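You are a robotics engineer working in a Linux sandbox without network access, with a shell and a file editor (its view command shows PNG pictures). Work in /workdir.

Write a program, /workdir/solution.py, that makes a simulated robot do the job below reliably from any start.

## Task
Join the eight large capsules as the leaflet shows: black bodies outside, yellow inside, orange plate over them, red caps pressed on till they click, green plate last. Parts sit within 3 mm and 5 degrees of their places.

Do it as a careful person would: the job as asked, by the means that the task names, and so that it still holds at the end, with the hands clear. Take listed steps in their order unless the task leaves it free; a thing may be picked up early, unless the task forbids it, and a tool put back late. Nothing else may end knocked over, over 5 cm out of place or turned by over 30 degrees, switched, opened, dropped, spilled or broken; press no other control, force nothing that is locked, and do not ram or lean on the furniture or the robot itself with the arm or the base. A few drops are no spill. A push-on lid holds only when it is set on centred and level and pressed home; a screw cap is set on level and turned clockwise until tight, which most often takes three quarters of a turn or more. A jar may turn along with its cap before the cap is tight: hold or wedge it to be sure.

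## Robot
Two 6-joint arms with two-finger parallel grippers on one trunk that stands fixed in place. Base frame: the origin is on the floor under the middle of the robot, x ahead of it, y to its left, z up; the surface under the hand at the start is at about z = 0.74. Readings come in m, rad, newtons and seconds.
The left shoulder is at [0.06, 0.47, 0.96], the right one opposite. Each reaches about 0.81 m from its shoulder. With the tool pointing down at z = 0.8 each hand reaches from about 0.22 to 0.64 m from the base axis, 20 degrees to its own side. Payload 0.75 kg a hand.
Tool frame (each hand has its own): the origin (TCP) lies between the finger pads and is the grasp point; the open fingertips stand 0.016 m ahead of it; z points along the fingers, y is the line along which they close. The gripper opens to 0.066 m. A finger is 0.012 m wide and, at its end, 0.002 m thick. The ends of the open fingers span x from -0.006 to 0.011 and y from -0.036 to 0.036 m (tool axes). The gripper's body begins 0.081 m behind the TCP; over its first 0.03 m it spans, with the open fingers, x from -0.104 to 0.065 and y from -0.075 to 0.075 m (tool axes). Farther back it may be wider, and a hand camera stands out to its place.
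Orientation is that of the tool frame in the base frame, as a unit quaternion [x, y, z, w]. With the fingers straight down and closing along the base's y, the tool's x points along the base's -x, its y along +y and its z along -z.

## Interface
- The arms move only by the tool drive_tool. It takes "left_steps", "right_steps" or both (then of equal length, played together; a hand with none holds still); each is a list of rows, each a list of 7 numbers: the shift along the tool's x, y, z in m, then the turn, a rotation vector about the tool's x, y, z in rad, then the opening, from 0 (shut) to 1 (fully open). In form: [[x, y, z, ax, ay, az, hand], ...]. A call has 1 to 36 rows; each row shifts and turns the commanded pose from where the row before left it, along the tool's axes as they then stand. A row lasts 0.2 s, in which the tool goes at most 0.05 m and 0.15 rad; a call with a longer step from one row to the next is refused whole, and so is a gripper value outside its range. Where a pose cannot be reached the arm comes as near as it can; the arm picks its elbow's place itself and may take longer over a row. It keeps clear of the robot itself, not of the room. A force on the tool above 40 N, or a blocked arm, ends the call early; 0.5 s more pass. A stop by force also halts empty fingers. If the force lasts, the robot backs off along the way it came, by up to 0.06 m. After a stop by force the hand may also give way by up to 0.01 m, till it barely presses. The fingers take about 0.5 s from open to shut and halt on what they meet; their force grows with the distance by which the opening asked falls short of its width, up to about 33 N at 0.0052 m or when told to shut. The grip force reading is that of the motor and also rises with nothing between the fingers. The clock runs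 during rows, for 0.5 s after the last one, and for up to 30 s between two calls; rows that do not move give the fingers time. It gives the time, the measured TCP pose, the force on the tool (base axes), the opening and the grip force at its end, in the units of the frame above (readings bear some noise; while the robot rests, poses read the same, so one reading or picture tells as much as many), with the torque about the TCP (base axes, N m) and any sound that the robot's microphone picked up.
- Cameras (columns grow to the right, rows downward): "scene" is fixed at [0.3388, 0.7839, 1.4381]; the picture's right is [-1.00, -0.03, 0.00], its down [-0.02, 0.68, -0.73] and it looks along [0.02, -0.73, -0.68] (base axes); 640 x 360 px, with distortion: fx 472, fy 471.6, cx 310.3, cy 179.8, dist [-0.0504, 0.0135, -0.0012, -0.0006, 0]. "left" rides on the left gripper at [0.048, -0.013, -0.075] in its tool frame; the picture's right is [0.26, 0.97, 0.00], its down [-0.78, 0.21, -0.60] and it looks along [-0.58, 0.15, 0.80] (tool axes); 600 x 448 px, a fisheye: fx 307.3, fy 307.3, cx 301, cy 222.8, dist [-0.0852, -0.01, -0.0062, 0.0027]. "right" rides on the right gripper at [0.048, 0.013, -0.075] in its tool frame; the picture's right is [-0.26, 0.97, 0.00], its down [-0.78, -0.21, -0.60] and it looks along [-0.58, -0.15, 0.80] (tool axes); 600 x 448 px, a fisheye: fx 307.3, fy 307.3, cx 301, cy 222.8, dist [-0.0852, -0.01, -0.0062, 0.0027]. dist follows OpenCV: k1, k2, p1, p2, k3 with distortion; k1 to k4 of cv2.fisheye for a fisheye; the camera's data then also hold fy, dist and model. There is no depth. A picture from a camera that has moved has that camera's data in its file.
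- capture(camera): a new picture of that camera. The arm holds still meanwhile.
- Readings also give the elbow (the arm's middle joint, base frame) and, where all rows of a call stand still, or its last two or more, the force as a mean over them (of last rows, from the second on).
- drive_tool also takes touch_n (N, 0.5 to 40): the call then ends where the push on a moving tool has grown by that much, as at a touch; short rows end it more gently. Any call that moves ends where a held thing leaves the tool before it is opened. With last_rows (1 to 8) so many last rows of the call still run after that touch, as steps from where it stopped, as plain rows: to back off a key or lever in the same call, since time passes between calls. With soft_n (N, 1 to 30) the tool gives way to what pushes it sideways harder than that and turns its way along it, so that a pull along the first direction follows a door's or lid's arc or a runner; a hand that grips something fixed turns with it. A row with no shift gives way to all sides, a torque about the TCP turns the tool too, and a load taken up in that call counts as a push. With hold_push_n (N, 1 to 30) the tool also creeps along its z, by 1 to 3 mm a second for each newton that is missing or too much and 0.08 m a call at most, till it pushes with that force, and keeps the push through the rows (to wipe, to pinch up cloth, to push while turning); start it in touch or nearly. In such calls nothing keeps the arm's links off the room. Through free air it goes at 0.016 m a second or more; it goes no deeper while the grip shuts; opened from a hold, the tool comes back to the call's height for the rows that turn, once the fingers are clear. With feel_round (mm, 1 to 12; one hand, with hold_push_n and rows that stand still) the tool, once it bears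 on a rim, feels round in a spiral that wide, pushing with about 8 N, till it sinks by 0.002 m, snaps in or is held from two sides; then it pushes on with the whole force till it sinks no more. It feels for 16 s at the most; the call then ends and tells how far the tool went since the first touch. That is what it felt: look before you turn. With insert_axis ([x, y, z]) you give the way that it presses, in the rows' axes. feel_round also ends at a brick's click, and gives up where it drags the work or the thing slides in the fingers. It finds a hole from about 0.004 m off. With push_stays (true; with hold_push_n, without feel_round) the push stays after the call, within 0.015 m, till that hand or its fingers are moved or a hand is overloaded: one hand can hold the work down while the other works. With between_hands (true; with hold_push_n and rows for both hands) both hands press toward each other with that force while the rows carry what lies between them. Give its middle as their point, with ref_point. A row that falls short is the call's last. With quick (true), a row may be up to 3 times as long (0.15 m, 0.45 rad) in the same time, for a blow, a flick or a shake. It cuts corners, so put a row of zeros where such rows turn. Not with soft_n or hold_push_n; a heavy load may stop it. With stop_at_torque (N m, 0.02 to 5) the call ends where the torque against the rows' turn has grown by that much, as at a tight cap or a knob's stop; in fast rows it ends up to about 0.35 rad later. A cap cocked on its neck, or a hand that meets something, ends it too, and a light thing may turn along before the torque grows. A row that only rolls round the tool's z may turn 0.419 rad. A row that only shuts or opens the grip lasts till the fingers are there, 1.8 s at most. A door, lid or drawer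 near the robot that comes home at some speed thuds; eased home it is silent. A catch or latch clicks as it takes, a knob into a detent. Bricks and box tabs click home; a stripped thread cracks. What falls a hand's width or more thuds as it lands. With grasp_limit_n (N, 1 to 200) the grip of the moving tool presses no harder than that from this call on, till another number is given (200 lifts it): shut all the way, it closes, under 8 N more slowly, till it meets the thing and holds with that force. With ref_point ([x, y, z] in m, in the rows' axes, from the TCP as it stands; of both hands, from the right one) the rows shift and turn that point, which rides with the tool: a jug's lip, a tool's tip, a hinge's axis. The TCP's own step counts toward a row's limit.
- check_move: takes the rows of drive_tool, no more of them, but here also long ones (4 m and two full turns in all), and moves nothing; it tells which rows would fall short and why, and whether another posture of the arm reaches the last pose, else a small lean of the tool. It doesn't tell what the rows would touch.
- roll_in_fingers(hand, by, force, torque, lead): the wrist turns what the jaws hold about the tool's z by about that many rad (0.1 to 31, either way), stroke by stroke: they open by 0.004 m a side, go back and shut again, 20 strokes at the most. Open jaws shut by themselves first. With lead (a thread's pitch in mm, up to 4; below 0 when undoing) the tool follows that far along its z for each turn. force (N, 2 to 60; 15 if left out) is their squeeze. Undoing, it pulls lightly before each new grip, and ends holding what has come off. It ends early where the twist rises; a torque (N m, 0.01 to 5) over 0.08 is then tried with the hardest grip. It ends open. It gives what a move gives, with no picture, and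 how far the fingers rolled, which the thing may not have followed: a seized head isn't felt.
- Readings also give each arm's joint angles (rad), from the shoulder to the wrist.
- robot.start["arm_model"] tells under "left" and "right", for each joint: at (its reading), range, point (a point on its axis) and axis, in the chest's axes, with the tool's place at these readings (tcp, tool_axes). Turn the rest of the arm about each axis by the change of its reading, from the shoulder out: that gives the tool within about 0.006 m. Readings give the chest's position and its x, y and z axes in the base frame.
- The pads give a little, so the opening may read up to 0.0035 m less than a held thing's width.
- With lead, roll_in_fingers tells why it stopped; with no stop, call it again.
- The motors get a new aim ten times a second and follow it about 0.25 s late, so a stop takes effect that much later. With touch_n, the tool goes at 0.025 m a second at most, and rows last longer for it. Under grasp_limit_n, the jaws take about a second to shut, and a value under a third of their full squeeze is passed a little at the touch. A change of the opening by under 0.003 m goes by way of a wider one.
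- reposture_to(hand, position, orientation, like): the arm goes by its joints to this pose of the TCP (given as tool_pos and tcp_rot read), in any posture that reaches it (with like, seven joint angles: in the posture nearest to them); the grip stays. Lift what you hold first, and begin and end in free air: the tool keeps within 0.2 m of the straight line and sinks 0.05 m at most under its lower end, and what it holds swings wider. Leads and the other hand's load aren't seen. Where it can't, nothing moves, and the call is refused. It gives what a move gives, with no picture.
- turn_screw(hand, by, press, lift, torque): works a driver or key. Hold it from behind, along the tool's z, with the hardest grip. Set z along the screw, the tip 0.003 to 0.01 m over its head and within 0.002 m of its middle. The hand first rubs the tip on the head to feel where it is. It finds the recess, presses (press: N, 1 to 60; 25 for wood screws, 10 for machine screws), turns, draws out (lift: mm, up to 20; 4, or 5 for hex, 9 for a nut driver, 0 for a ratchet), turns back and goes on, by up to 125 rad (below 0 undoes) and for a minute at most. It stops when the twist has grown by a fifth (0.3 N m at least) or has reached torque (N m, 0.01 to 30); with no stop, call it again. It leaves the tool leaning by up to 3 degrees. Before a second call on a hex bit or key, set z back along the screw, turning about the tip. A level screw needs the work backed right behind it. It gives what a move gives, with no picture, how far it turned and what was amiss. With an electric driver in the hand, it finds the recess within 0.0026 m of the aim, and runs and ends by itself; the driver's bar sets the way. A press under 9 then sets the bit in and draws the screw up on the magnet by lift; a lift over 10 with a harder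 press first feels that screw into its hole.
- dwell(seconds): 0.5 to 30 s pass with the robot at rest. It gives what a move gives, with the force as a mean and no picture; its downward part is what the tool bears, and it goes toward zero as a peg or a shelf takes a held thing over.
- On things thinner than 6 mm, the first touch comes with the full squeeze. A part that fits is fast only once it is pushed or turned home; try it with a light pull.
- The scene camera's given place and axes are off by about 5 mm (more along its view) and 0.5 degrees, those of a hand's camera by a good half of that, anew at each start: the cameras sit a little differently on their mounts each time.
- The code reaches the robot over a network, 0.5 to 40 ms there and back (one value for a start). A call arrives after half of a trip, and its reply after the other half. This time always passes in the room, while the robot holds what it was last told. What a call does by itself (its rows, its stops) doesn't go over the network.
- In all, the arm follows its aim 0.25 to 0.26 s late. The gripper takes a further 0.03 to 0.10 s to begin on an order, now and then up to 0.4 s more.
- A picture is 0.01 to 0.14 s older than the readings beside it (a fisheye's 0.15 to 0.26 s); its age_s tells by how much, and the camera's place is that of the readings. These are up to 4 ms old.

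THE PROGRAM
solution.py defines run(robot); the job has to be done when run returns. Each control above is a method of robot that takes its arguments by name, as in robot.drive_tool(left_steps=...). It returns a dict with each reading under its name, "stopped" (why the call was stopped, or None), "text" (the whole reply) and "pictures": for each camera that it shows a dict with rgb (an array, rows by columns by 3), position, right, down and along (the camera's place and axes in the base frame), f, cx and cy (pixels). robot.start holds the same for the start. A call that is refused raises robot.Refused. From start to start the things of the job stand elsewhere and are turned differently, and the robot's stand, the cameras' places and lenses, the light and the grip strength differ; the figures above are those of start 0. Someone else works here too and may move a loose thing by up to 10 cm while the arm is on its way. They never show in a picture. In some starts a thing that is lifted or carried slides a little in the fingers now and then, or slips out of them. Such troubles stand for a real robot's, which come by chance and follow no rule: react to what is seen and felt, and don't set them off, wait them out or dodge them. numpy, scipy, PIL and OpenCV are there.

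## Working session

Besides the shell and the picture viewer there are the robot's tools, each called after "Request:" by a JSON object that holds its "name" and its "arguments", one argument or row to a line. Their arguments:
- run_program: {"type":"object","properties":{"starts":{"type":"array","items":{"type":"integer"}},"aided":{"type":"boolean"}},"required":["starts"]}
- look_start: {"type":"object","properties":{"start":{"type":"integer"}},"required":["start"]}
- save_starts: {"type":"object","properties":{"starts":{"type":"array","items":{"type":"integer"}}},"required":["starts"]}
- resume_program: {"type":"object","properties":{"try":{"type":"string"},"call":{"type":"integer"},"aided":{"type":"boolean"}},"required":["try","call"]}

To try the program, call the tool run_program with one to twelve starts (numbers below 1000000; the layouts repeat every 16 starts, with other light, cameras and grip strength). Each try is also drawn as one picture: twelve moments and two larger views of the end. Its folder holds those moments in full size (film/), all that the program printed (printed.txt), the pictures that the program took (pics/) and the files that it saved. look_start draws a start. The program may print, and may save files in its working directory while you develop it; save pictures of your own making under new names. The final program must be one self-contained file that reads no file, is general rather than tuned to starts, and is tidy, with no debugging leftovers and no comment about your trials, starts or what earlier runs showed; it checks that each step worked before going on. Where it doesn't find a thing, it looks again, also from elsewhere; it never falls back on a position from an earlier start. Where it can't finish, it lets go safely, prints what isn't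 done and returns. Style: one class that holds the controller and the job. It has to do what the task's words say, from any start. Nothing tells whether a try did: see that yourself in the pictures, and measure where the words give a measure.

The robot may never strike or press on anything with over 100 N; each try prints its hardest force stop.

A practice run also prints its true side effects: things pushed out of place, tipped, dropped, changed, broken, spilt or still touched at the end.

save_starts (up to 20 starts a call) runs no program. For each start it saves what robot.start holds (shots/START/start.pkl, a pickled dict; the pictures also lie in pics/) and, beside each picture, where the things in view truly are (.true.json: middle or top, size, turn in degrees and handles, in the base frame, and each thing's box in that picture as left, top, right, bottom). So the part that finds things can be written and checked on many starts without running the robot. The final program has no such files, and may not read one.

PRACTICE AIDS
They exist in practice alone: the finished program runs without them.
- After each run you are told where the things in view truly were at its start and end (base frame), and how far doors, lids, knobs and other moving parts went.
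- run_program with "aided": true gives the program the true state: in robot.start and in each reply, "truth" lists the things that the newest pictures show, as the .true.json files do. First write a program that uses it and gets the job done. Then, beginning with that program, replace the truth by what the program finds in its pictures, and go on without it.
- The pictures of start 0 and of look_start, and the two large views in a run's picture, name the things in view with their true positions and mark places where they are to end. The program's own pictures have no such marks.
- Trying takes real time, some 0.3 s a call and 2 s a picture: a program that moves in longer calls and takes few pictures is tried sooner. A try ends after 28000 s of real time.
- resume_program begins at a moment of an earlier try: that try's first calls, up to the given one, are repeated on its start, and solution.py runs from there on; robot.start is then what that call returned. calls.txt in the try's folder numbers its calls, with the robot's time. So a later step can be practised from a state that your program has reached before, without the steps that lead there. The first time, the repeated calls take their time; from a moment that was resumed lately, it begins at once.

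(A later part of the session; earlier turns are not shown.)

```bash
cd /workdir && cat src/f_robot.py src/g_motion.py src/h_plan.py
```

```text
# ---------------------------------------------------------------------------------------------- the job

# Spreads of an arm's errors: joint offsets, place of its foot, tool offset, and a part that varies with posture.
ERROR_SPREAD = np.r_[0.015, 0.015, 0.02, 0.04, 0.04, 0.04, 0.012, 0.012, 0.003,
                     [0.001] * 3, [0.004] * 3, [0.0009] * 3, [0.002] * 3]
LOCAL = slice(15, 21)


# Room wanted round the hand, and what a pose costs that has less.
MARGINS = ((0.0, np.inf), (0.002, 2.5), (0.004, 0.7), (0.008, 0.25))
# Places to look at on each arm's side when searching the table.
LOOKOUTS = ((-0.06, 0.08), (-0.06, 0.22), (0.03, 0.15), (0.06, 0.36), (-0.12, 0.38), (-0.16, 0.12), (0.1, 0.04))
# Offsets to try in turn when a thing does not enter its seat.
NUDGES = np.array([(0, 0), (0, 0), (1, 0), (-1, 0), (0, 1), (0, -1), (1.6, 1.6), (-1.6, -1.6), (1.6, -1.6), (-1.6, 1.6)]) * 1.2e-3
SPARE_ATTEMPTS = 24


class CapsuleJob:
    """Controls both arms and does the job. A step that does not work raises RuntimeError and is tried anew."""

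    def __init__(self, robot):
        self.robot = robot
        self.reply = robot.start
        self.base = pose()
        self.arms = [self.new_arm(side) for side in ("left", "right")]
        self.working = None
        self.clicks = 0
        self.random = np.random.default_rng(0)
        self.things = []
        self.seated = {}
        self.last_place = np.zeros(3)
        self.unfound = dict.fromkeys(SHAPES, 0)
        self.evidence = {kind: np.zeros(TABLE_GRID.shape[:2], np.float32) for kind in PLATES}
        self.ground = np.full(MAP_SHAPE, PIN_TOP, np.float32)
        self.floor = floor_levels()

    # ------------------------------------------------------------------------------------------ where an arm is

    def new_arm(self, side):
        model, mirror = self.reply["arm_model"][side], self.reply["arm_model"][side]["axis"][0][2]
        arm = SimpleNamespace(side=side, shoulder=np.add(self.reply["chest position"], model["point"][1]),
                              signs=np.array([mirror, 1, 1, mirror, 1, mirror]), opening=1.0, held=None,
                              errors=np.zeros(len(ERROR_SPREAD)), doubt=np.diag(ERROR_SPREAD ** 2),
                              sag=np.array([0, -0.01, 0, 0, 0, 0]), whites=[], measured=0)
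        arm.joints = self.read_joints(arm)
        arm.aim, arm.order = chain(arm.shoulder, arm.joints)[0], arm.joints - arm.sag
        arm.mount = inverse(arm.aim) @ prepare(self.reply["pictures"][side]).camera
        arm.mount_doubt = np.diag([0.003] * 3 + [0.005] * 3) ** 2
        return arm

    def read_joints(self, arm):
        """The joint readings, refined by the finer reading of the tool's place."""
        joints = np.delete(self.reply[arm.side + "_joint angles"], 2) * arm.signs
        slopes = jacobian(arm.shoulder, joints)[:3]
        miss = self.reply[arm.side + "_tool_pos"] - chain(arm.shoulder, joints)[0][:3, 3]
        return joints + slopes.T @ np.linalg.solve(slopes @ slopes.T + 0.02 * np.eye(3), miss)

    def tool(self, arm, joints=None, errors=None):
        """Where the tool truly is at these joint readings."""
        joints, errors = arm.joints if joints is None else joints, arm.errors if errors is None else errors
        tool = self.base @ chain(arm.shoulder, joints + errors[:6])[0] @ twist(errors[9:15])
        return pose(tool[:3, 3] + errors[6:9] + errors[15:18], turn_of(errors[18:]) @ tool[:3, :3])

    def joints_for(self, arm, tool):
        """The joint readings at which the tool is truly at these poses."""
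        errors = arm.errors
        tool = pose(tool[..., :3, 3] - errors[6:9] - errors[15:18], turn_of(-errors[18:]) @ tool[..., :3, :3])
        return solve_joints(arm.shoulder, inverse(self.base) @ tool @ inverse(twist(errors[9:15]))) - errors[:6]

    def note_joints(self, arm):
        """Takes over the newest readings; what was learnt about the old posture fades."""
        joints = self.read_joints(arm)
        keep = np.ones(len(ERROR_SPREAD))
        keep[LOCAL] = np.exp(-np.linalg.norm(joints - arm.joints) / 0.8)
        arm.joints, arm.errors = joints, arm.errors * keep
        arm.doubt = arm.doubt * np.outer(keep, keep) + np.diag((1 - keep ** 2) * ERROR_SPREAD ** 2)

    def hear(self, reply):
        self.clicks += bool(re.search(r"heard:.*(snap|click)", reply["text"]))
        return reply

    def take_picture(self, camera):
        return prepare(self.hear(self.robot.capture(camera=camera))["pictures"][camera])

    def hand_picture(self, arm):
        """A picture of the hand's camera with the fingers masked off."""
        picture, slices = self.take_picture(arm.side), finger_slices(self.reply[arm.side + "_finger_gap"])
        pieces = [np.vstack(pair) * [1, side, 1] for pair in zip(slices, slices[1:]) for side in (1, -1)]
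        picture.free &= ~covered(picture.free.shape, [contour(project(picture, apply(inverse(arm.mount), piece))) for piece in pieces], 2)
        return picture

    def look(self, arm):
        """A picture of the hand's camera, whose true pose is measured on the fixture's edges."""
        picture = self.hand_picture(arm)
        camera = picture.camera = self.tool(arm) @ arm.mount
        slopes = np.array([difference(camera, self.tool(arm, errors=arm.errors + step) @ arm.mount) / 1e-5
                           for step in 1e-5 * np.eye(len(arm.errors))]).T
        spread = np.linalg.cholesky(slopes @ arm.doubt @ slopes.T)
        bare = without(picture, self.things + self.carried(arm))
        found = search(bare, inverse(camera), rim_outline(LANDMARKS), spread, camera[:3, 3])
        if found.score >= 12 and found.share > 0.2:
            measured = inverse(twist(found.step, camera[:3, 3])) @ camera
            gain = arm.doubt @ np.linalg.solve(spread, slopes).T
            for _ in range(3):
                miss = difference(self.tool(arm) @ arm.mount, measured)
                arm.errors = arm.errors + gain @ np.linalg.solve(spread, miss)
            arm.doubt = arm.doubt - gain @ (np.eye(6) - np.linalg.inv(found.information)) @ gain.T
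        picture.camera = bare.camera = self.tool(arm) @ arm.mount
        if picture.camera[2, 3] > BOARD + 0.2:
            arm.whites += board_colour(bare)
        add_colour_maps(picture, arm.whites)
        return picture

    def carried(self, arm):
        """What the hand holds, as a list, with its pose brought up to date."""
        if arm.held:
            arm.held.pose = self.tool(arm) @ arm.in_hand
        return [arm.held] if arm.held else []

    def measure_mount(self, arm, picture):
        """Measures where the camera sits from the fingers in its picture."""
        spread, pivot = np.linalg.cholesky(arm.mount_doubt), arm.mount[:3, 3]
        found = fit(picture, inverse(arm.mount), finger_outline(arm.opening * FULL_GAP), spread, pivot,
                    blurs=(10, 7, 5, 3, 2, 1.2, 0.8, 0.6))
        if found.share > 0.5:
            arm.mount = inverse(twist(found.step, pivot)) @ arm.mount
            arm.mount_doubt = spread @ np.linalg.inv(found.information) @ spread.T

    def place_fixture(self, picture, tilt):
        """Searches the table for the fixture in a picture whose camera may be off by about that tilt."""
        outline = rim_outline(np.vstack([LANDMARKS, PLATES["orange"].edges + np.r_[PLATE_RESTS[0], REST_TOP + 0.003, [0] * 4]]))
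        spread, pivot = np.diag([0.03, 0.03, 0.012, tilt, tilt, 0.08]), STEEL_TOP * UP
        guesses = [pose((x, y, 0)) for x in np.arange(0.38, 0.67, 0.07) for y in np.arange(-0.21, 0.22, 0.07)]
        results = [search(picture, inverse(picture.camera) @ guess, outline, spread, pivot, 1500) for guess in guesses]
        found, guess = max(zip(results, guesses), key=lambda pair: pair[0].score)
        if found.share < 0.22 or found.score < 100:
            return False
        fixture = guess @ twist(found.step, pivot)
        middle = apply(fixture, pivot)
        self.base = inverse(pose(middle * [1, 1, 0], spin(2, np.arctan2(fixture[1, 0], fixture[0, 0]))))
        picture.camera = inverse(fixture) @ picture.camera
        return True

    # ------------------------------------------------------------------------------------------ moving an arm

    def drive(self, arm, orders, opening=None, **options):
        """Sends the motors' aim through these joint angles, a row each or more; True if nothing stopped it."""
        arm.opening = arm.opening if opening is None else opening
        rows = []
        for order in orders:
            goal = chain(arm.shoulder, order + arm.sag)[0]
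            step = difference(arm.aim, goal)
            count = int(max(np.linalg.norm(step[:3]) / 0.047, np.linalg.norm(step[3:]) / 0.14)) + 1
            for left in range(count, 0, -1):
                step = inverse(arm.aim) @ goal
                row = np.round(np.r_[step[:3, 3], vector_of(step[:3, :3])] / left, 4)
                arm.aim = arm.aim @ twist(row)
                rows.append([*row.tolist(), float(arm.opening)])
        arm.order = orders[-1]
        for first in range(0, len(rows), 36):
            self.reply = self.hear(self.robot.drive_tool(**{arm.side + "_steps": rows[first:first + 36]}, **options))
            self.note_joints(arm)
            if self.reply["stopped"]:
                arm.aim, arm.order = chain(arm.shoulder, arm.joints)[0], arm.joints - arm.sag
                return False
        return True

    def follow(self, arm, path, opening=None, rest=2, learn=0.5, ease=True):
        """Moves along a path of joint readings; each joint's aim leads by its friction, and eases off at the end."""
        orders, before, lead = [], arm.joints, np.zeros(6)
        for joints in path:
            moving = np.abs(joints - before) > LEAST_TURN
            lead = np.where(moving, np.sign(joints - before) * FRICTION, lead)
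            before = np.where(moving, joints, before)
            orders.append(joints + lead)
        if not self.drive(arm, orders + orders[-1:] * rest + [path[-1]] * ease, opening):
            raise RuntimeError(f"the {arm.side} arm was stopped: {self.reply['stopped']}")
        change = learn * np.clip(path[-1] - arm.joints, -0.02, 0.02)
        arm.sag, arm.order = arm.sag + change, arm.order - change

    def line(self, arm, tool, stride=0.012, **options):
        """Moves the tool straight to a pose."""
        start = self.tool(arm)
        step = difference(start, tool)
        count = int(max(np.linalg.norm(step[:3]), np.linalg.norm(step[3:]) * 0.2) / stride) + 1
        path = self.joints_for(arm, np.array([twist(step * k / count, start[:3, 3]) @ start for k in range(1, count + 1)]))
        if joint_room(path).min() < -0.03:
            raise RuntimeError(f"the {arm.side} arm does not reach there")
        self.follow(arm, path, **options)

    def settle(self, arm, tool, points, within, axis=UP):
        """Corrects the tool's pose till these points of it lie near the lines, along an axis, on which they should be."""
        for slack in np.linspace(1, 2, 9):
            miss = apply(self.tool(arm), points) - apply(tool, points)
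            aside = np.linalg.norm(miss - miss[:, 2:] * axis / axis[2], axis=1).max()
            if aside < within * slack and np.abs(miss[:, 2]).max() < 0.002 * slack and np.linalg.norm(difference(self.tool(arm), tool)[3:]) < 0.02 * slack:
                return
            self.line(arm, tool)

    def swung(self, arm, joints, rise):
        """The joint angles after the shoulder alone has raised the tool by that much."""
        return joints + np.eye(6)[1] * rise / jacobian(arm.shoulder, joints)[2, 1]

    def above(self, arm, tool):
        """The pose over a tool pose from which the arm can travel."""
        wanted = np.clip(0.012 - clearance(self.skyline(), tool, self.carried_points(arm)), 0, 0.08)
        tools = shifted(tool, np.linspace(wanted, 0, 9)[:, None] * UP)
        return tools[np.argmax(joint_room(self.joints_for(arm, tools)) > -0.02)]

    def rise(self, arm):
        self.line(arm, self.above(arm, self.tool(arm)))

    def travel(self, arm, tool, gap=None):
        """Swings the arm by its joints to a pose in free air, lifting it over whatever is in the way."""
        start, goal = arm.joints, self.joints_for(arm, tool)
        if joint_room(goal) < -0.03:
            raise RuntimeError(f"the {arm.side} arm does not reach there")
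        heights, points = self.skyline(), self.carried_points(arm)
        count = int(np.abs((goal - start) / [0.07, 0.07, 0.08, 0.11, 0.1, 0.13]).max()) + 3
        share = np.arange(1, count + 1)[:, None] / count
        ends = clearance(heights, np.array([self.tool(arm), tool]), points)
        wanted = np.minimum(0.018, np.minimum(ends[0] + share * 0.1, ends[1] + (1 - share) * 0.1))[:, 0] - 0.001
        for lift in np.arange(0, 0.6, 0.03):
            path = start + (goal - start) * share - lift * np.sqrt(np.sin(np.pi * share).clip(0)) * np.eye(6)[1]
            if (clearance(heights, np.array([self.tool(arm, joints) for joints in path]), points) >= wanted).all():
                break
        else:
            raise RuntimeError(f"the {arm.side} arm has no free way")
        opening = None if gap is None else gap / FULL_GAP
        self.follow(arm, np.vstack([path[:-1], path[-2] * 0.3 + goal * 0.7, goal]), opening, learn=0.3)

    def grip(self, arm, gap, rest=1, **options):
        """Sets the fingers' gap with the arm at rest."""
        self.drive(arm, [arm.order] * rest, min(gap / FULL_GAP, 1), **options)

    def park(self, arm):
        self.travel(arm, self.tool(arm, np.array([0.8 * np.sign(arm.shoulder[1]), -0.48, 2.24, 0, 1.4, 0])))

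    def use(self, arm):
        """Only one arm is over the table at a time."""
        if self.working not in (None, arm.side):
            self.park(next(other for other in self.arms if other is not arm))
        self.working = arm.side

    # ------------------------------------------------------------------------------------------ planning

    def surroundings(self):
        """The fixture, and room left for the leaflet behind it, the things beside it and the robot's stand."""
        heights = fixture_heights()
        x, y = np.indices(MAP_SHAPE) * MAP_CELL + MAP_CORNER[:, None, None]
        heights = np.where((x > 0.197) & (np.abs(y) < 0.27), np.minimum(TABLE + 1.8 * (x - 0.158), 0.97), heights)
        heights = np.where(np.abs(y) > 0.59, 0.85, heights).astype(np.float32)
        raise_area(heights, apply(self.base, np.c_[corners((0, 0), np.array([0.195, 0.7])), np.zeros(4)]), 0.84)
        for arm in self.arms:
            raise_disc(heights, apply(self.base, arm.shoulder), 0.09, 1.02)
        return heights

    def heights(self, without=None):
        """The height map of all that stands about, but for what a hand is about to take."""
        heights = self.ground.copy()
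        for thing in self.things:
            if thing is not without:
                points = apply(thing.pose, thing.shape.hull)
                raise_area(heights, points, points[:, 2].max())
        return heights

    def skyline(self):
        """The heights to keep above when travelling; a loose part may have come to stand anywhere."""
        return widened(np.maximum(self.heights(), TALLEST), 0.016)

    def carried_points(self, arm):
        points = hand_points(arm.opening * FULL_GAP)
        return np.vstack([points, apply(arm.in_hand, arm.held.shape.hull[::3])]) if arm.held else points

    def margins(self, without=None, built=False):
        """Height maps widened by each margin, as things stand or with the fixture fully built up."""
        heights = self.heights(without)
        if built:
            raise_area(heights, corners((0, 0), PLATE_HALF - 0.002), BUILT_TOP)
        return [(widened(heights, margin), price) for margin, price in MARGINS]

    def pose_costs(self, arm, tools, margins, gap):
        """How awkward each tool pose is for an arm that comes down to it; infinite where it cannot be."""
        costs = np.full(tools.shape[:-2], np.inf)
        able = (tools[..., 2, 2] < -0.35) & (np.abs(tools[..., 2, 1]) < 0.35)
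        able[able] = joint_room(self.joints_for(arm, shifted(tools[able], HOVER * UP))) > 0
        able[able] = joint_room(self.joints_for(arm, tools[able])) > 0.02
        tools, joints = tools[able], self.joints_for(arm, tools[able])
        slant = np.arccos(np.clip(tools[:, 2, :3] @ unit(arm.mount[:3, 3] - PAD), -1, 1))
        cost = (2 * np.maximum(0.95 - joints[:, 2], 0) + 2 * np.maximum(0.6 - joints[:, 4], 0) + 0.15 * joints[:, 3] ** 2
                + 2 * np.maximum(0.15 - joint_room(joints), 0) + np.minimum(1.5 * slant ** 2, 0.4 + 0.2 * slant))
        placed = apply(tools.astype(np.float32), hand_points(gap))
        at = cells(placed) @ [MAP_SHAPE[1], 1]
        for heights, price in margins:
            cost[(placed[..., 2] - heights.ravel()[at]).min(1, initial=1) < 0.0005] += price
        costs[able] = cost
        return costs

    def grip_costs(self, shape, way, poses, margins, gap):
        """Costs by arm, pose and grip of having a thing in the hand at these poses."""
        tools = poses[:, None] @ inverse(way.grips)
        if len(shape.spins) > 2:
            tools[np.abs(tools[..., 2, 1]) > 0.02] = pose()
        return np.array([self.pose_costs(arm, tools, margins, gap) + way.costs for arm in self.arms])

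    def pick_costs(self, thing, way, margins):
        return self.grip_costs(thing.shape, way, thing.pose @ pose(turn=thing.shape.spins), margins, way.gap)

    def free_spots(self, thing):
        """Bare, level spots for a thing's middle: some between the arms, and some near it and easy to reach."""
        spots, room = TABLE_GRID[::3, ::3].reshape(-1, 3).copy(), widened(self.heights(thing), 0.024)
        spots[:, 2] = height_at(self.floor, spots)
        flat = (height_at(room, spots) <= spots[:, 2]) & (-height_at(widened(-self.floor, 0.028), spots) >= spots[:, 2])
        spots = spots[flat & (spots[:, 2] < BOARD + 0.001)] + thing.shape.half * UP
        spans = np.array([np.linalg.norm((spots - apply(self.base, arm.shoulder))[:, :2], axis=1) for arm in self.arms])
        way = np.linalg.norm(spots - thing.pose[:3, 3], axis=1)
        return [(spot, 0) for rank in (spans.max(0) + 0.05 * way, np.abs(spans.min(0) - 0.48) + 0.4 * way)
                for spot in spread_out(spots[np.argsort(rank)], 0.05, 5)]

    def stations(self, thing):
        """Places where a thing can be put down for a new grip, each with the depth that guides it there."""
        shape, heights = thing.shape, self.heights(thing)
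        if shape is CAP:
            return self.free_spots(thing)
        if shape is BODY:
            free = height_at(widened(heights, 0.008), RACK_HOLES) < RACK_TOP + 0.001
            return [(socket, RACK_TOP - BOARD) for socket in SOCKETS[:len(RACK_HOLES)][free]]
        return [(spot + shape.half * UP, 0) for spot in np.c_[PLATE_RESTS, [REST_TOP] * 2]
                if height_at(heights, shape.hull * 1.1 + spot).max() < REST_TOP + 0.001]

    def cheapest(self, thing, way, picks, puts, places, extras, depth, final=False):
        """The move with the arm and grip for which taking a thing and putting it at one of the places costs least."""
        totals = picks.min(1) + (puts + np.reshape(extras, (-1, 1))).min(1) + [[0.3 * (arm.side != self.working)] for arm in self.arms]
        side, grip = np.unravel_index(totals.argmin(), totals.shape)
        return SimpleNamespace(cost=totals.min(), arm=self.arms[side], way=way, grip=way.grips[grip], places=places, extras=extras,
                               start=thing.pose @ pose(turn=thing.shape.spins[picks[side, :, grip].argmin()]), depth=depth, final=final)

    def detours(self, thing, way, picks, ends):
        """The moves that put a thing down at a station, each with the cost of going on from there.

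        A lying cap is stood up there, perhaps with a lean that it loses by itself, or else laid on its side first.
        """
        shape, margins, usual = thing.shape, self.margins(thing, built=thing.kind in PARTS), thing.shape.ways[0]
        for spot, depth in self.stations(thing):
            places = pose(spot, shape.spins)
            upright = self.grip_costs(shape, usual, places, margins, usual.gap)
            onward = 1.5 + (upright.min(1) + ends).min()
            options = [(places, onward)]
            if shape is CAP and tilt_of(thing.pose) > 1:
                options = [(tilted(shape, spot, lean), min(onward, 9) + 2 * abs(lean)) for lean in (-0.26, -0.13, 0, 0.13, 0.26)]
                places = np.vstack([tilted(shape, spot, tilt) for tilt in (CAP.tilts[1], -CAP.tilts[1])])
                leaning = np.minimum(np.roll(upright, 2, 2), np.roll(upright, -2, 2)).min(1)[:, None]
                flips = (self.grip_costs(shape, way, places, margins, way.gap) + leaning).min((0, 2)).reshape(2, -1)
                flips = np.minimum(flips, np.roll(flips[::-1], len(HEADINGS) // 2, 1)).ravel()
                options.append((places, min(onward, 9) + 1.5 + np.minimum(flips, 12)))
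            for places, extras in options:
                yield self.cheapest(thing, way, picks, self.grip_costs(shape, way, places, margins, way.gap), places, extras, depth)

    def route(self, thing, seat, depth, straight=True):
        """The next move that brings a thing to its seat, straight if that is allowed and easy, else by a station."""
        shape, margins, seats, moves = thing.shape, self.margins(thing), pose(seat, thing.shape.spins), []
        puts = self.grip_costs(shape, shape.ways[0], seats, margins, shape.ways[0].release)
        for way in shape.ways:
            picks = self.pick_costs(thing, way, margins)
            if straight and way is shape.ways[0]:
                moves.append(self.cheapest(thing, way, picks, puts, seats, 0.0, depth, final=True))
            if all(move.cost > 3 for move in moves) and np.isfinite(picks).any():
                moves += self.detours(thing, way, picks, puts.min(1))
        if not any(np.isfinite(move.cost) for move in moves):
            raise RuntimeError(f"there is no way to take the {thing.kind} part")
        return min(moves, key=lambda move: move.cost)

    def gets_hemmed_in(self, thing):
        """Whether a loose part will be much harder to take once the fixture is built up."""
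        now, later = (self.pick_costs(thing, thing.shape.ways[0], self.margins(thing, built)).min() for built in (False, True))
        return later > now + 2

    def vantage(self, arm, target, distance, variety=0.0):
        """A tool pose, near the present one, from which the arm's camera looks down on a place."""
        turns = hand_turn(HEADINGS[:, None], np.linspace(-0.8, 0.5, 27)).reshape(-1, 3, 3)
        turns, sights = np.tile(turns, (2, 1, 1)), unit(np.repeat([(-0.33, 0, 0.94), (-0.05, 0, 1)], len(turns), 0))
        rays = (turns @ sights[..., None])[..., 0]
        tools = pose(target - turns @ arm.mount[:3, 3] - distance * rays, turns)
        joints = self.joints_for(arm, tools)
        costs = (8 * (1 + rays[:, 2]) + 0.08 * np.abs(joints - arm.joints).sum(1) + 0.2 * joints[:, 3] ** 2 + 0.7 * sights[:, 0]
                 + variety * np.cos(np.arctan2(turns[:, 1, 1], turns[:, 0, 1]) - self.random.uniform(0, 2 * np.pi)))
        costs[~(joint_room(joints) > 0.05)] = np.inf
        heights, points = self.skyline(), hand_points(FULL_GAP)
        for index in np.argsort(costs)[:np.isfinite(costs).sum()]:
            if clearance(heights, tools[index], points) > 0.01:
                return tools[index]
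        raise RuntimeError(f"the {arm.side} camera cannot get over that place")
```

```bash
cd /workdir && cat src/i_find.py src/j_handle.py
```

```text
    # ------------------------------------------------------------------------------------------ finding things

    def add_thing(self, kind, frame, doubt, lead=0.0):
        self.things.append(SimpleNamespace(kind=kind, shape=SHAPES[kind], pose=frame, doubt=doubt, lead=lead, tries=0, seated=False))

    def forget(self, thing):
        self.things = [other for other in self.things if other is not thing]
        self.last_place = thing.pose[:3, 3]

    def loose(self, kind):
        return [thing for thing in self.things if thing.kind == kind and not thing.seated]

    def steps_left(self):
        return [k for k in range(len(STEPS)) if k not in self.seated]

    def needed(self, kind):
        return sum(STEPS[k][0] == kind for k in self.steps_left())

    def missing(self, kind):
        return self.needed(kind) - len(self.loose(kind))

    def observe(self, picture):
        """Brings what is known of the loose things up to date with a picture."""
        floor = self.floor.copy()
        for kind in filter(self.needed, PLATES):
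            self.note_plate(picture, kind)
        for plate in (thing for thing in self.things if thing.kind in PLATES):
            top = np.zeros_like(floor)
            raise_area(top, apply(plate.pose, plate.shape.hull), 1)
            floor[top > 0] = (plate.seated or plate.doubt < 1) * (plate.pose[2, 3] + plate.shape.half)
        for kind in filter(self.needed, PARTS):
            misleading = [thing for thing in self.things if (thing.kind == kind if thing.seated else thing.kind in PLATES and kind != "red")]
            self.note_parts(without(picture, misleading), kind, floor)

    def note_plate(self, picture, kind):
        """Gathers a plate's colour on a grid over the table; its rough pose comes from that unless it is known better."""
        points, evidence = TABLE_GRID.reshape(-1, 3), self.evidence[kind].reshape(-1)
        seen = in_sight(picture, points, self.ground)
        if kind == "green" and self.needed("orange"):
            seen &= (np.abs(points[:, :2]) > STEEL_HALF).any(1)
        evidence[seen] += 0.6 * (lookup(picture.maps[kind], pixels_of(picture, points[seen])) - 0.3 - evidence[seen])
        fullness, rough = best_box(self.evidence[kind])
        if fullness < 0.1:
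            return
        if not self.loose(kind):
            self.add_thing(kind, rough, 2.0)
        plate = self.loose(kind)[0]
        if plate.doubt > 1 or np.linalg.norm((plate.pose - rough)[:2, 3]) > 0.025:
            plate.pose, plate.doubt = rough, 2.0

    def note_parts(self, picture, kind, floor):
        def apart(thing):
            return np.linalg.norm((thing.pose - seen.pose)[:2, 3])

        missed = self.loose(kind)
        for seen in list(sightings(picture, kind, floor, self.ground)):
            known = min((thing for thing in self.things if thing.kind == kind), key=apart, default=None)
            if known and apart(known) < 0.022 and any(known is thing for thing in missed):
                missed = [thing for thing in missed if thing is not known]
                if seen.doubt < 1.3 * known.doubt or apart(known) > 0.016:
                    known.pose, known.doubt, known.lead = seen.pose, seen.doubt, seen.lead
            elif seen.sure and (not known or apart(known) > 0.014):
                self.add_thing(kind, seen.pose, seen.doubt, seen.lead)
        for thing in missed:
            points = apply(thing.pose, thing.shape.hull * 0.8)
            sight = picture.camera[:3, 3] - thing.pose[:3, 3]
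            if (np.linalg.norm(sight) < 0.35 and unit(sight)[2] > 0.8 and in_sight(picture, points, self.ground).all()
                    and lookup(picture.maps[kind], pixels_of(picture, points)).mean() < 0.1):
                self.forget(thing)

    def view(self, arm, target, distance, variety=0.0, gap=FULL_GAP):
        """Takes an empty hand's camera over a place, and notes what it sees."""
        self.use(arm)
        self.travel(arm, self.vantage(arm, target, distance, variety), gap)
        if not arm.measured >= 3:
            self.measure_mount(arm, self.take_picture(arm.side))
            arm.measured += 1
        picture = self.look(arm)
        self.observe(picture)
        return picture

    def nearest_arm(self, place):
        def span(arm):
            return np.linalg.norm((place - apply(self.base, arm.shoulder))[:2])
        return min(self.arms, key=lambda arm: 0 if arm.side == self.working and span(arm) < 0.66 else span(arm))

    def overview(self, arm, y):
        """A picture from high above the table, for which the fixture's place need not be known."""
        self.use(arm)
        self.travel(arm, self.vantage(arm, np.array([0.48, y, BOARD]), 0.36), FULL_GAP)
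        return self.hand_picture(arm)

    def begin(self):
        """Finds the fixture, with the fixed camera or else with those of the hands, and then the loose things."""
        for arm in self.arms:
            self.park(arm)
        picture = self.take_picture("scene")
        seen = self.place_fixture(picture, 0.008)
        if not seen and not any(self.place_fixture(self.overview(arm, y), 0.04) for arm in self.arms for y in (0, 0.1, -0.1)):
            raise RuntimeError("the fixture is not in sight")
        self.ground = self.surroundings()
        if seen:
            add_colour_maps(picture, board_colour(picture))
            self.observe(picture)
        for arm, place in self.lookouts():
            self.view(arm, place, 0.27, gap=FULL_GAP / (1 + (arm.measured == 1)))

    def lookouts(self):
        """Places all over the table, each with the arm that looks at it."""
        return [(arm, np.array([x, y * np.sign(arm.shoulder[1]), BOARD]))
                for arm in sorted(self.arms, key=lambda arm: (arm.side != self.working, arm.side == "left")) for x, y in LOOKOUTS]

    def search_for(self, kind):
        """Looks where a thing was last, then over the table and at the plates, till one more thing of a kind is known."""
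        count, last = len(self.loose(kind)), np.r_[self.last_place[:2], BOARD]
        for arm, place in [(self.nearest_arm(last), last)] + self.lookouts():
            if len(self.loose(kind)) <= count:
                self.attempt(self.view, arm, place + np.r_[self.random.normal(0, 0.02, 2), 0], self.random.uniform(0.2, 0.28), 0.5)
        for plate in [plate for other in PLATES if kind in PARTS for plate in self.loose(other)]:
            if len(self.loose(kind)) <= count:
                self.attempt(self.inspect, plate)
        self.unfound[kind] = self.missing(kind)

    def fit_plate(self, picture, plate, spreads):
        """Fits a plate's pose to its edges in a picture; True if enough of them show."""
        others = [thing for thing in self.things if thing is not plate and not thing.seated]
        found = search(without(picture, others), inverse(picture.camera) @ plate.pose, rim_outline(plate.shape.edges), np.diag(spreads))
        if found.score > 20 and found.share > 0.2:
            plate.pose = plate.pose @ twist(found.step)
            return True
        return False

    def inspect(self, thing):
        """Looks at a thing closely from above to learn just how it rests."""
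        arm = self.nearest_arm(thing.pose[:3, 3])
        for variety, nearness in ((0, 1.0), (0.5, 1.12), (0.5, 0.95), (1, 1.2)):
            if thing.kind in PARTS:
                thing.doubt = 9.0
                self.view(arm, thing.pose[:3, 3], nearness * 0.15, variety)
                if thing.doubt < 1 and thing.lead > 0.04:
                    return
                if not any(other is thing for other in self.things):
                    break
                continue
            picture = self.view(arm, thing.pose[:3, 3], nearness * 0.22, variety)
            if self.fit_plate(picture, thing, [0.008, 0.01, 0.012, 0.12, 0.12, 0.08]):
                self.fit_plate(picture, thing, [0.002, 0.002, 0.006, 0.05, 0.05, 0.02])
                thing.doubt = 0.5
                self.observe(picture)
                return
            thing.doubt = 9.0
        self.forget(thing)
        raise RuntimeError(f"the {thing.kind} part is not where it was seen")

    def confirm(self, arm, thing):
        """Checks from near by that a thing is still at its place, and corrects that place."""
        picture = self.look(arm)
        if thing.kind in PLATES:
            there = self.fit_plate(picture, thing, [0.002, 0.002, 0.002, 0.015, 0.015, 0.015])
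        else:
            sight = picture.camera[:3, 3] - thing.pose[:3, 3]
            score, frame = matched(picture, thing.kind, thing.pose, int(picture.focal[0] * 0.006 / np.linalg.norm(sight)))
            there = score > 0.4
            if there and unit(sight)[2] > 0.75:
                thing.pose = frame
        if not there:
            thing.doubt = 9.0
            self.observe(picture)
            raise RuntimeError(f"the {thing.kind} part has moved")

    # ------------------------------------------------------------------------------------------ handling

    def pick(self, thing, move):
        arm, shape, way = move.arm, thing.shape, move.way
        thing.pose = move.start
        self.use(arm)
        self.travel(arm, self.above(arm, thing.pose @ inverse(move.grip)), way.gap)
        self.confirm(arm, thing)
        if thing.kind in PLATES:
            self.line(arm, shifted(thing.pose, (0.008 + 2 * shape.half) * UP) @ inverse(move.grip))
            self.settle(arm, shifted(thing.pose, (0.008 + 2 * shape.half) * UP) @ inverse(move.grip), PAD[None], 0.001)
        self.line(arm, thing.pose @ inverse(move.grip))
        self.confirm(arm, thing)
        self.settle(arm, thing.pose @ inverse(move.grip), PAD[None], 0.001)
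        self.grip(arm, way.width + 0.004)
        self.grip(arm, 0, 3)
        self.forget(thing)
        if abs(self.reply[arm.side + "_finger_gap"] - way.width + 0.001) > 0.004:
            raise RuntimeError(f"the fingers did not take the {thing.kind} part properly")
        self.evidence.get(thing.kind, np.zeros(0)).fill(0)
        arm.held, arm.way, arm.in_hand = thing, way, inverse(self.tool(arm)) @ thing.pose
        arm.in_hand[1, 3] = move.grip[1, 3]
        self.rise(arm)

    def check_grip(self, arm):
        """Makes sure that the fingers are as far apart as the held thing is wide."""
        thing, gap = arm.held, self.reply[arm.side + "_finger_gap"]
        if gap < arm.way.width - 0.005:
            arm.held, self.last_place = None, self.tool(arm)[:3, 3]
            raise RuntimeError(f"the {thing.kind} part is not in the {arm.side} hand")

    def measure_hold(self, arm):
        """Measures anew how the held thing sits between the fingers."""
        self.check_grip(arm)
        picture = self.look(arm)
        thing = self.carried(arm)[0]
        if thing.kind in PLATES:
            self.fit_plate(picture, thing, [0.001, 0.003, 0.003, 0.05, 0.02, 0.02])
        else:
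            spread = np.diag([0.0025, 0.0004, 0.0015, 0.01, 0.03, 0.001])
            found = fit(picture, inverse(picture.camera) @ thing.pose, solid_outline(thing.kind), spread, blurs=(6, 4, 2, 1.2, 0.8, 0.6))
            if found.share > 0.15:
                thing.pose = thing.pose @ twist(found.step)
        arm.in_hand = inverse(self.tool(arm)) @ thing.pose

    def line_up(self, arm, rim, within):
        """Holds the thing a little over a rim, on the arc along which the shoulder alone will take it down."""
        def over_rim():
            return self.tool(arm, self.swung(arm, self.joints_for(arm, rim @ inverse(arm.in_hand)), 0.006))

        self.measure_hold(arm)
        self.line(arm, over_rim())
        self.measure_hold(arm)
        self.settle(arm, over_rim(), apply(arm.in_hand, arm.held.shape.tips), within, jacobian(arm.shoulder, arm.joints)[:3, 1])

    def lower(self, arm, place, depth, beyond):
        """Lowers the held thing to its place, or that far beyond, till it clicks or bears on something.

        It passes the rim by the shoulder alone, which cannot stray sideways. Gives the height that is left.
        """
        def height():
            return self.carried(arm)[0].pose[2, 3] - place[2, 3]

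        clicks, aim = self.clicks, height()
        while aim > -beyond and self.clicks == clicks:
            aim = max(aim - (0.004 if aim > 0.004 else 0.002), -beyond)
            if height() > depth - 0.003 > 0:
                self.follow(arm, [self.swung(arm, arm.joints, aim - height())], learn=0, ease=False)
            else:
                self.line(arm, shifted(place, aim * UP) @ inverse(arm.in_hand), stride=0.004, learn=0, ease=False)
            self.check_grip(arm)
            if self.reply[arm.side + "_wrist_force"][2] > (20 if aim < 0 else 7) or height() - max(aim, 0) > 0.008:
                break
        return height()

    def insert(self, arm, place, depth, clicks):
        """Tries to bring the held thing home, easing off where it binds, till there have been so many clicks in all."""
        self.line_up(arm, shifted(place, (depth - 0.001) * UP), 0.0005 if depth else 0.002)
        for _ in range(3):
            left = self.lower(arm, place, depth, 0.008 * (self.clicks < clicks))
            if left < 0.005 and self.clicks >= clicks:
                return True
            entered = left < depth - 0.004
            self.line(arm, shifted(self.tool(arm), (0.004 if entered else 0.007) * UP))
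            if not entered:
                return False
        if arm.held.kind in PLATES:
            return True
        self.line(arm, shifted(place, (depth + 0.005) * UP) @ inverse(arm.in_hand))
        return False

    def put(self, arm, move):
        """Sets the held thing down at the best of the move's places and lets go; a cap on its seat has to click."""
        self.measure_hold(arm)
        thing = arm.held
        costs = self.pose_costs(arm, move.places @ inverse(arm.in_hand), self.margins(), arm.way.release) + move.extras
        if not np.isfinite(costs.min()):
            raise RuntimeError(f"the {thing.kind} part sits badly in the hand")
        place, clicks = move.places[costs.argmin()], self.clicks + (move.final and thing.shape is CAP)
        self.travel(arm, self.above(arm, place @ inverse(arm.in_hand)))
        if not any(self.insert(arm, shifted(place, np.r_[nudge, 0]), move.depth, clicks) for nudge in NUDGES):
            raise RuntimeError(f"the {thing.kind} part does not go into its place")
        self.let_go(arm, place)

    def press_down(self, plate):
        """Presses with shut fingertips on the higher end of a plate that is stuck on the pins."""
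        spot = max(apply(plate.pose, [(0, y, plate.shape.half) for y in (-0.036, 0.036)]), key=lambda point: point[2])
        turns = hand_turn(HEADINGS[:, None], np.linspace(-0.6, 0.4, 6)).reshape(-1, 3, 3)
        tools, margins = pose(spot + 0.006 * UP - turns @ TIP, turns), self.margins(plate)
        costs = np.array([self.pose_costs(arm, tools, margins, 0) + 0.5 * (arm.side != self.working) for arm in self.arms])
        arm, tool = self.arms[costs.min(1).argmin()], tools[costs.min(0).argmin()]
        self.use(arm)
        self.travel(arm, self.above(arm, tool), 0)
        self.look(arm)
        self.line(arm, tool)
        self.settle(arm, tool, TIP[None], 0.002)
        for depth in np.arange(0.004, 0.017, 0.002):
            self.line(arm, shifted(tool, -depth * UP), learn=0, ease=False)
            if self.reply[arm.side + "_wrist_force"][2] > 12:
                break
        self.rise(arm)

    def let_go(self, arm, place):
        thing = arm.held
        self.drive(arm, [arm.joints])
        self.grip(arm, arm.way.release, 3)
        arm.held, thing.pose, thing.doubt = None, place, 0.9
        self.things.append(thing)
        self.rise(arm)

    def set_aside(self, arm):
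        """Puts what the hand holds down at a station."""
        stations = self.stations(arm.held)
        if not stations:
            raise RuntimeError(f"there is no free place for the {arm.held.kind} part")
        places = np.vstack([pose(spot, arm.held.shape.spins) for spot, _ in stations])
        self.put(arm, SimpleNamespace(places=places, extras=0.0, depth=stations[0][1], final=False))

    def set_down(self, arm):
        """Lets go of the held thing just as it is, low over the free spot that is easiest to reach."""
        spots = np.array([spot for spot, _ in self.free_spots(arm.held)] + [self.carried(arm)[0].pose[:3, 3]])
        tools = pose(spots, spin(2, HEADINGS)[:, None] @ arm.held.pose[:3, :3]).reshape(-1, 4, 4) @ inverse(arm.in_hand)
        tools = shifted(tools, (0.002 - clearance(widened(self.heights(), 0.002), tools, self.carried_points(arm)))[:, None] * UP)
        costs = tools[:, 2, 3] + np.maximum(0.1 - joint_room(self.joints_for(arm, tools)), 0)
        self.travel(arm, self.above(arm, tools[costs.argmin()]))
        self.line(arm, tools[costs.argmin()])
        self.let_go(arm, self.carried(arm)[0].pose)

    def recover(self):
        """Empties the working hand and takes it up into free air."""
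        for arm in (arm for arm in self.arms if arm.side == self.working):
            if arm.held:
                self.attempt(self.check_grip, arm)
            if not arm.held and arm.opening == 0:
                self.attempt(self.grip, arm, self.reply[arm.side + "_finger_gap"] + 0.01, 3)
            any(self.attempt(self.rise, arm) for _ in range(2))
            for way_out in (self.set_aside, self.set_down, lambda arm: self.let_go(arm, self.carried(arm)[0].pose)):
                if arm.held and not self.attempt(way_out, arm):
                    self.attempt(self.rise, arm)
```

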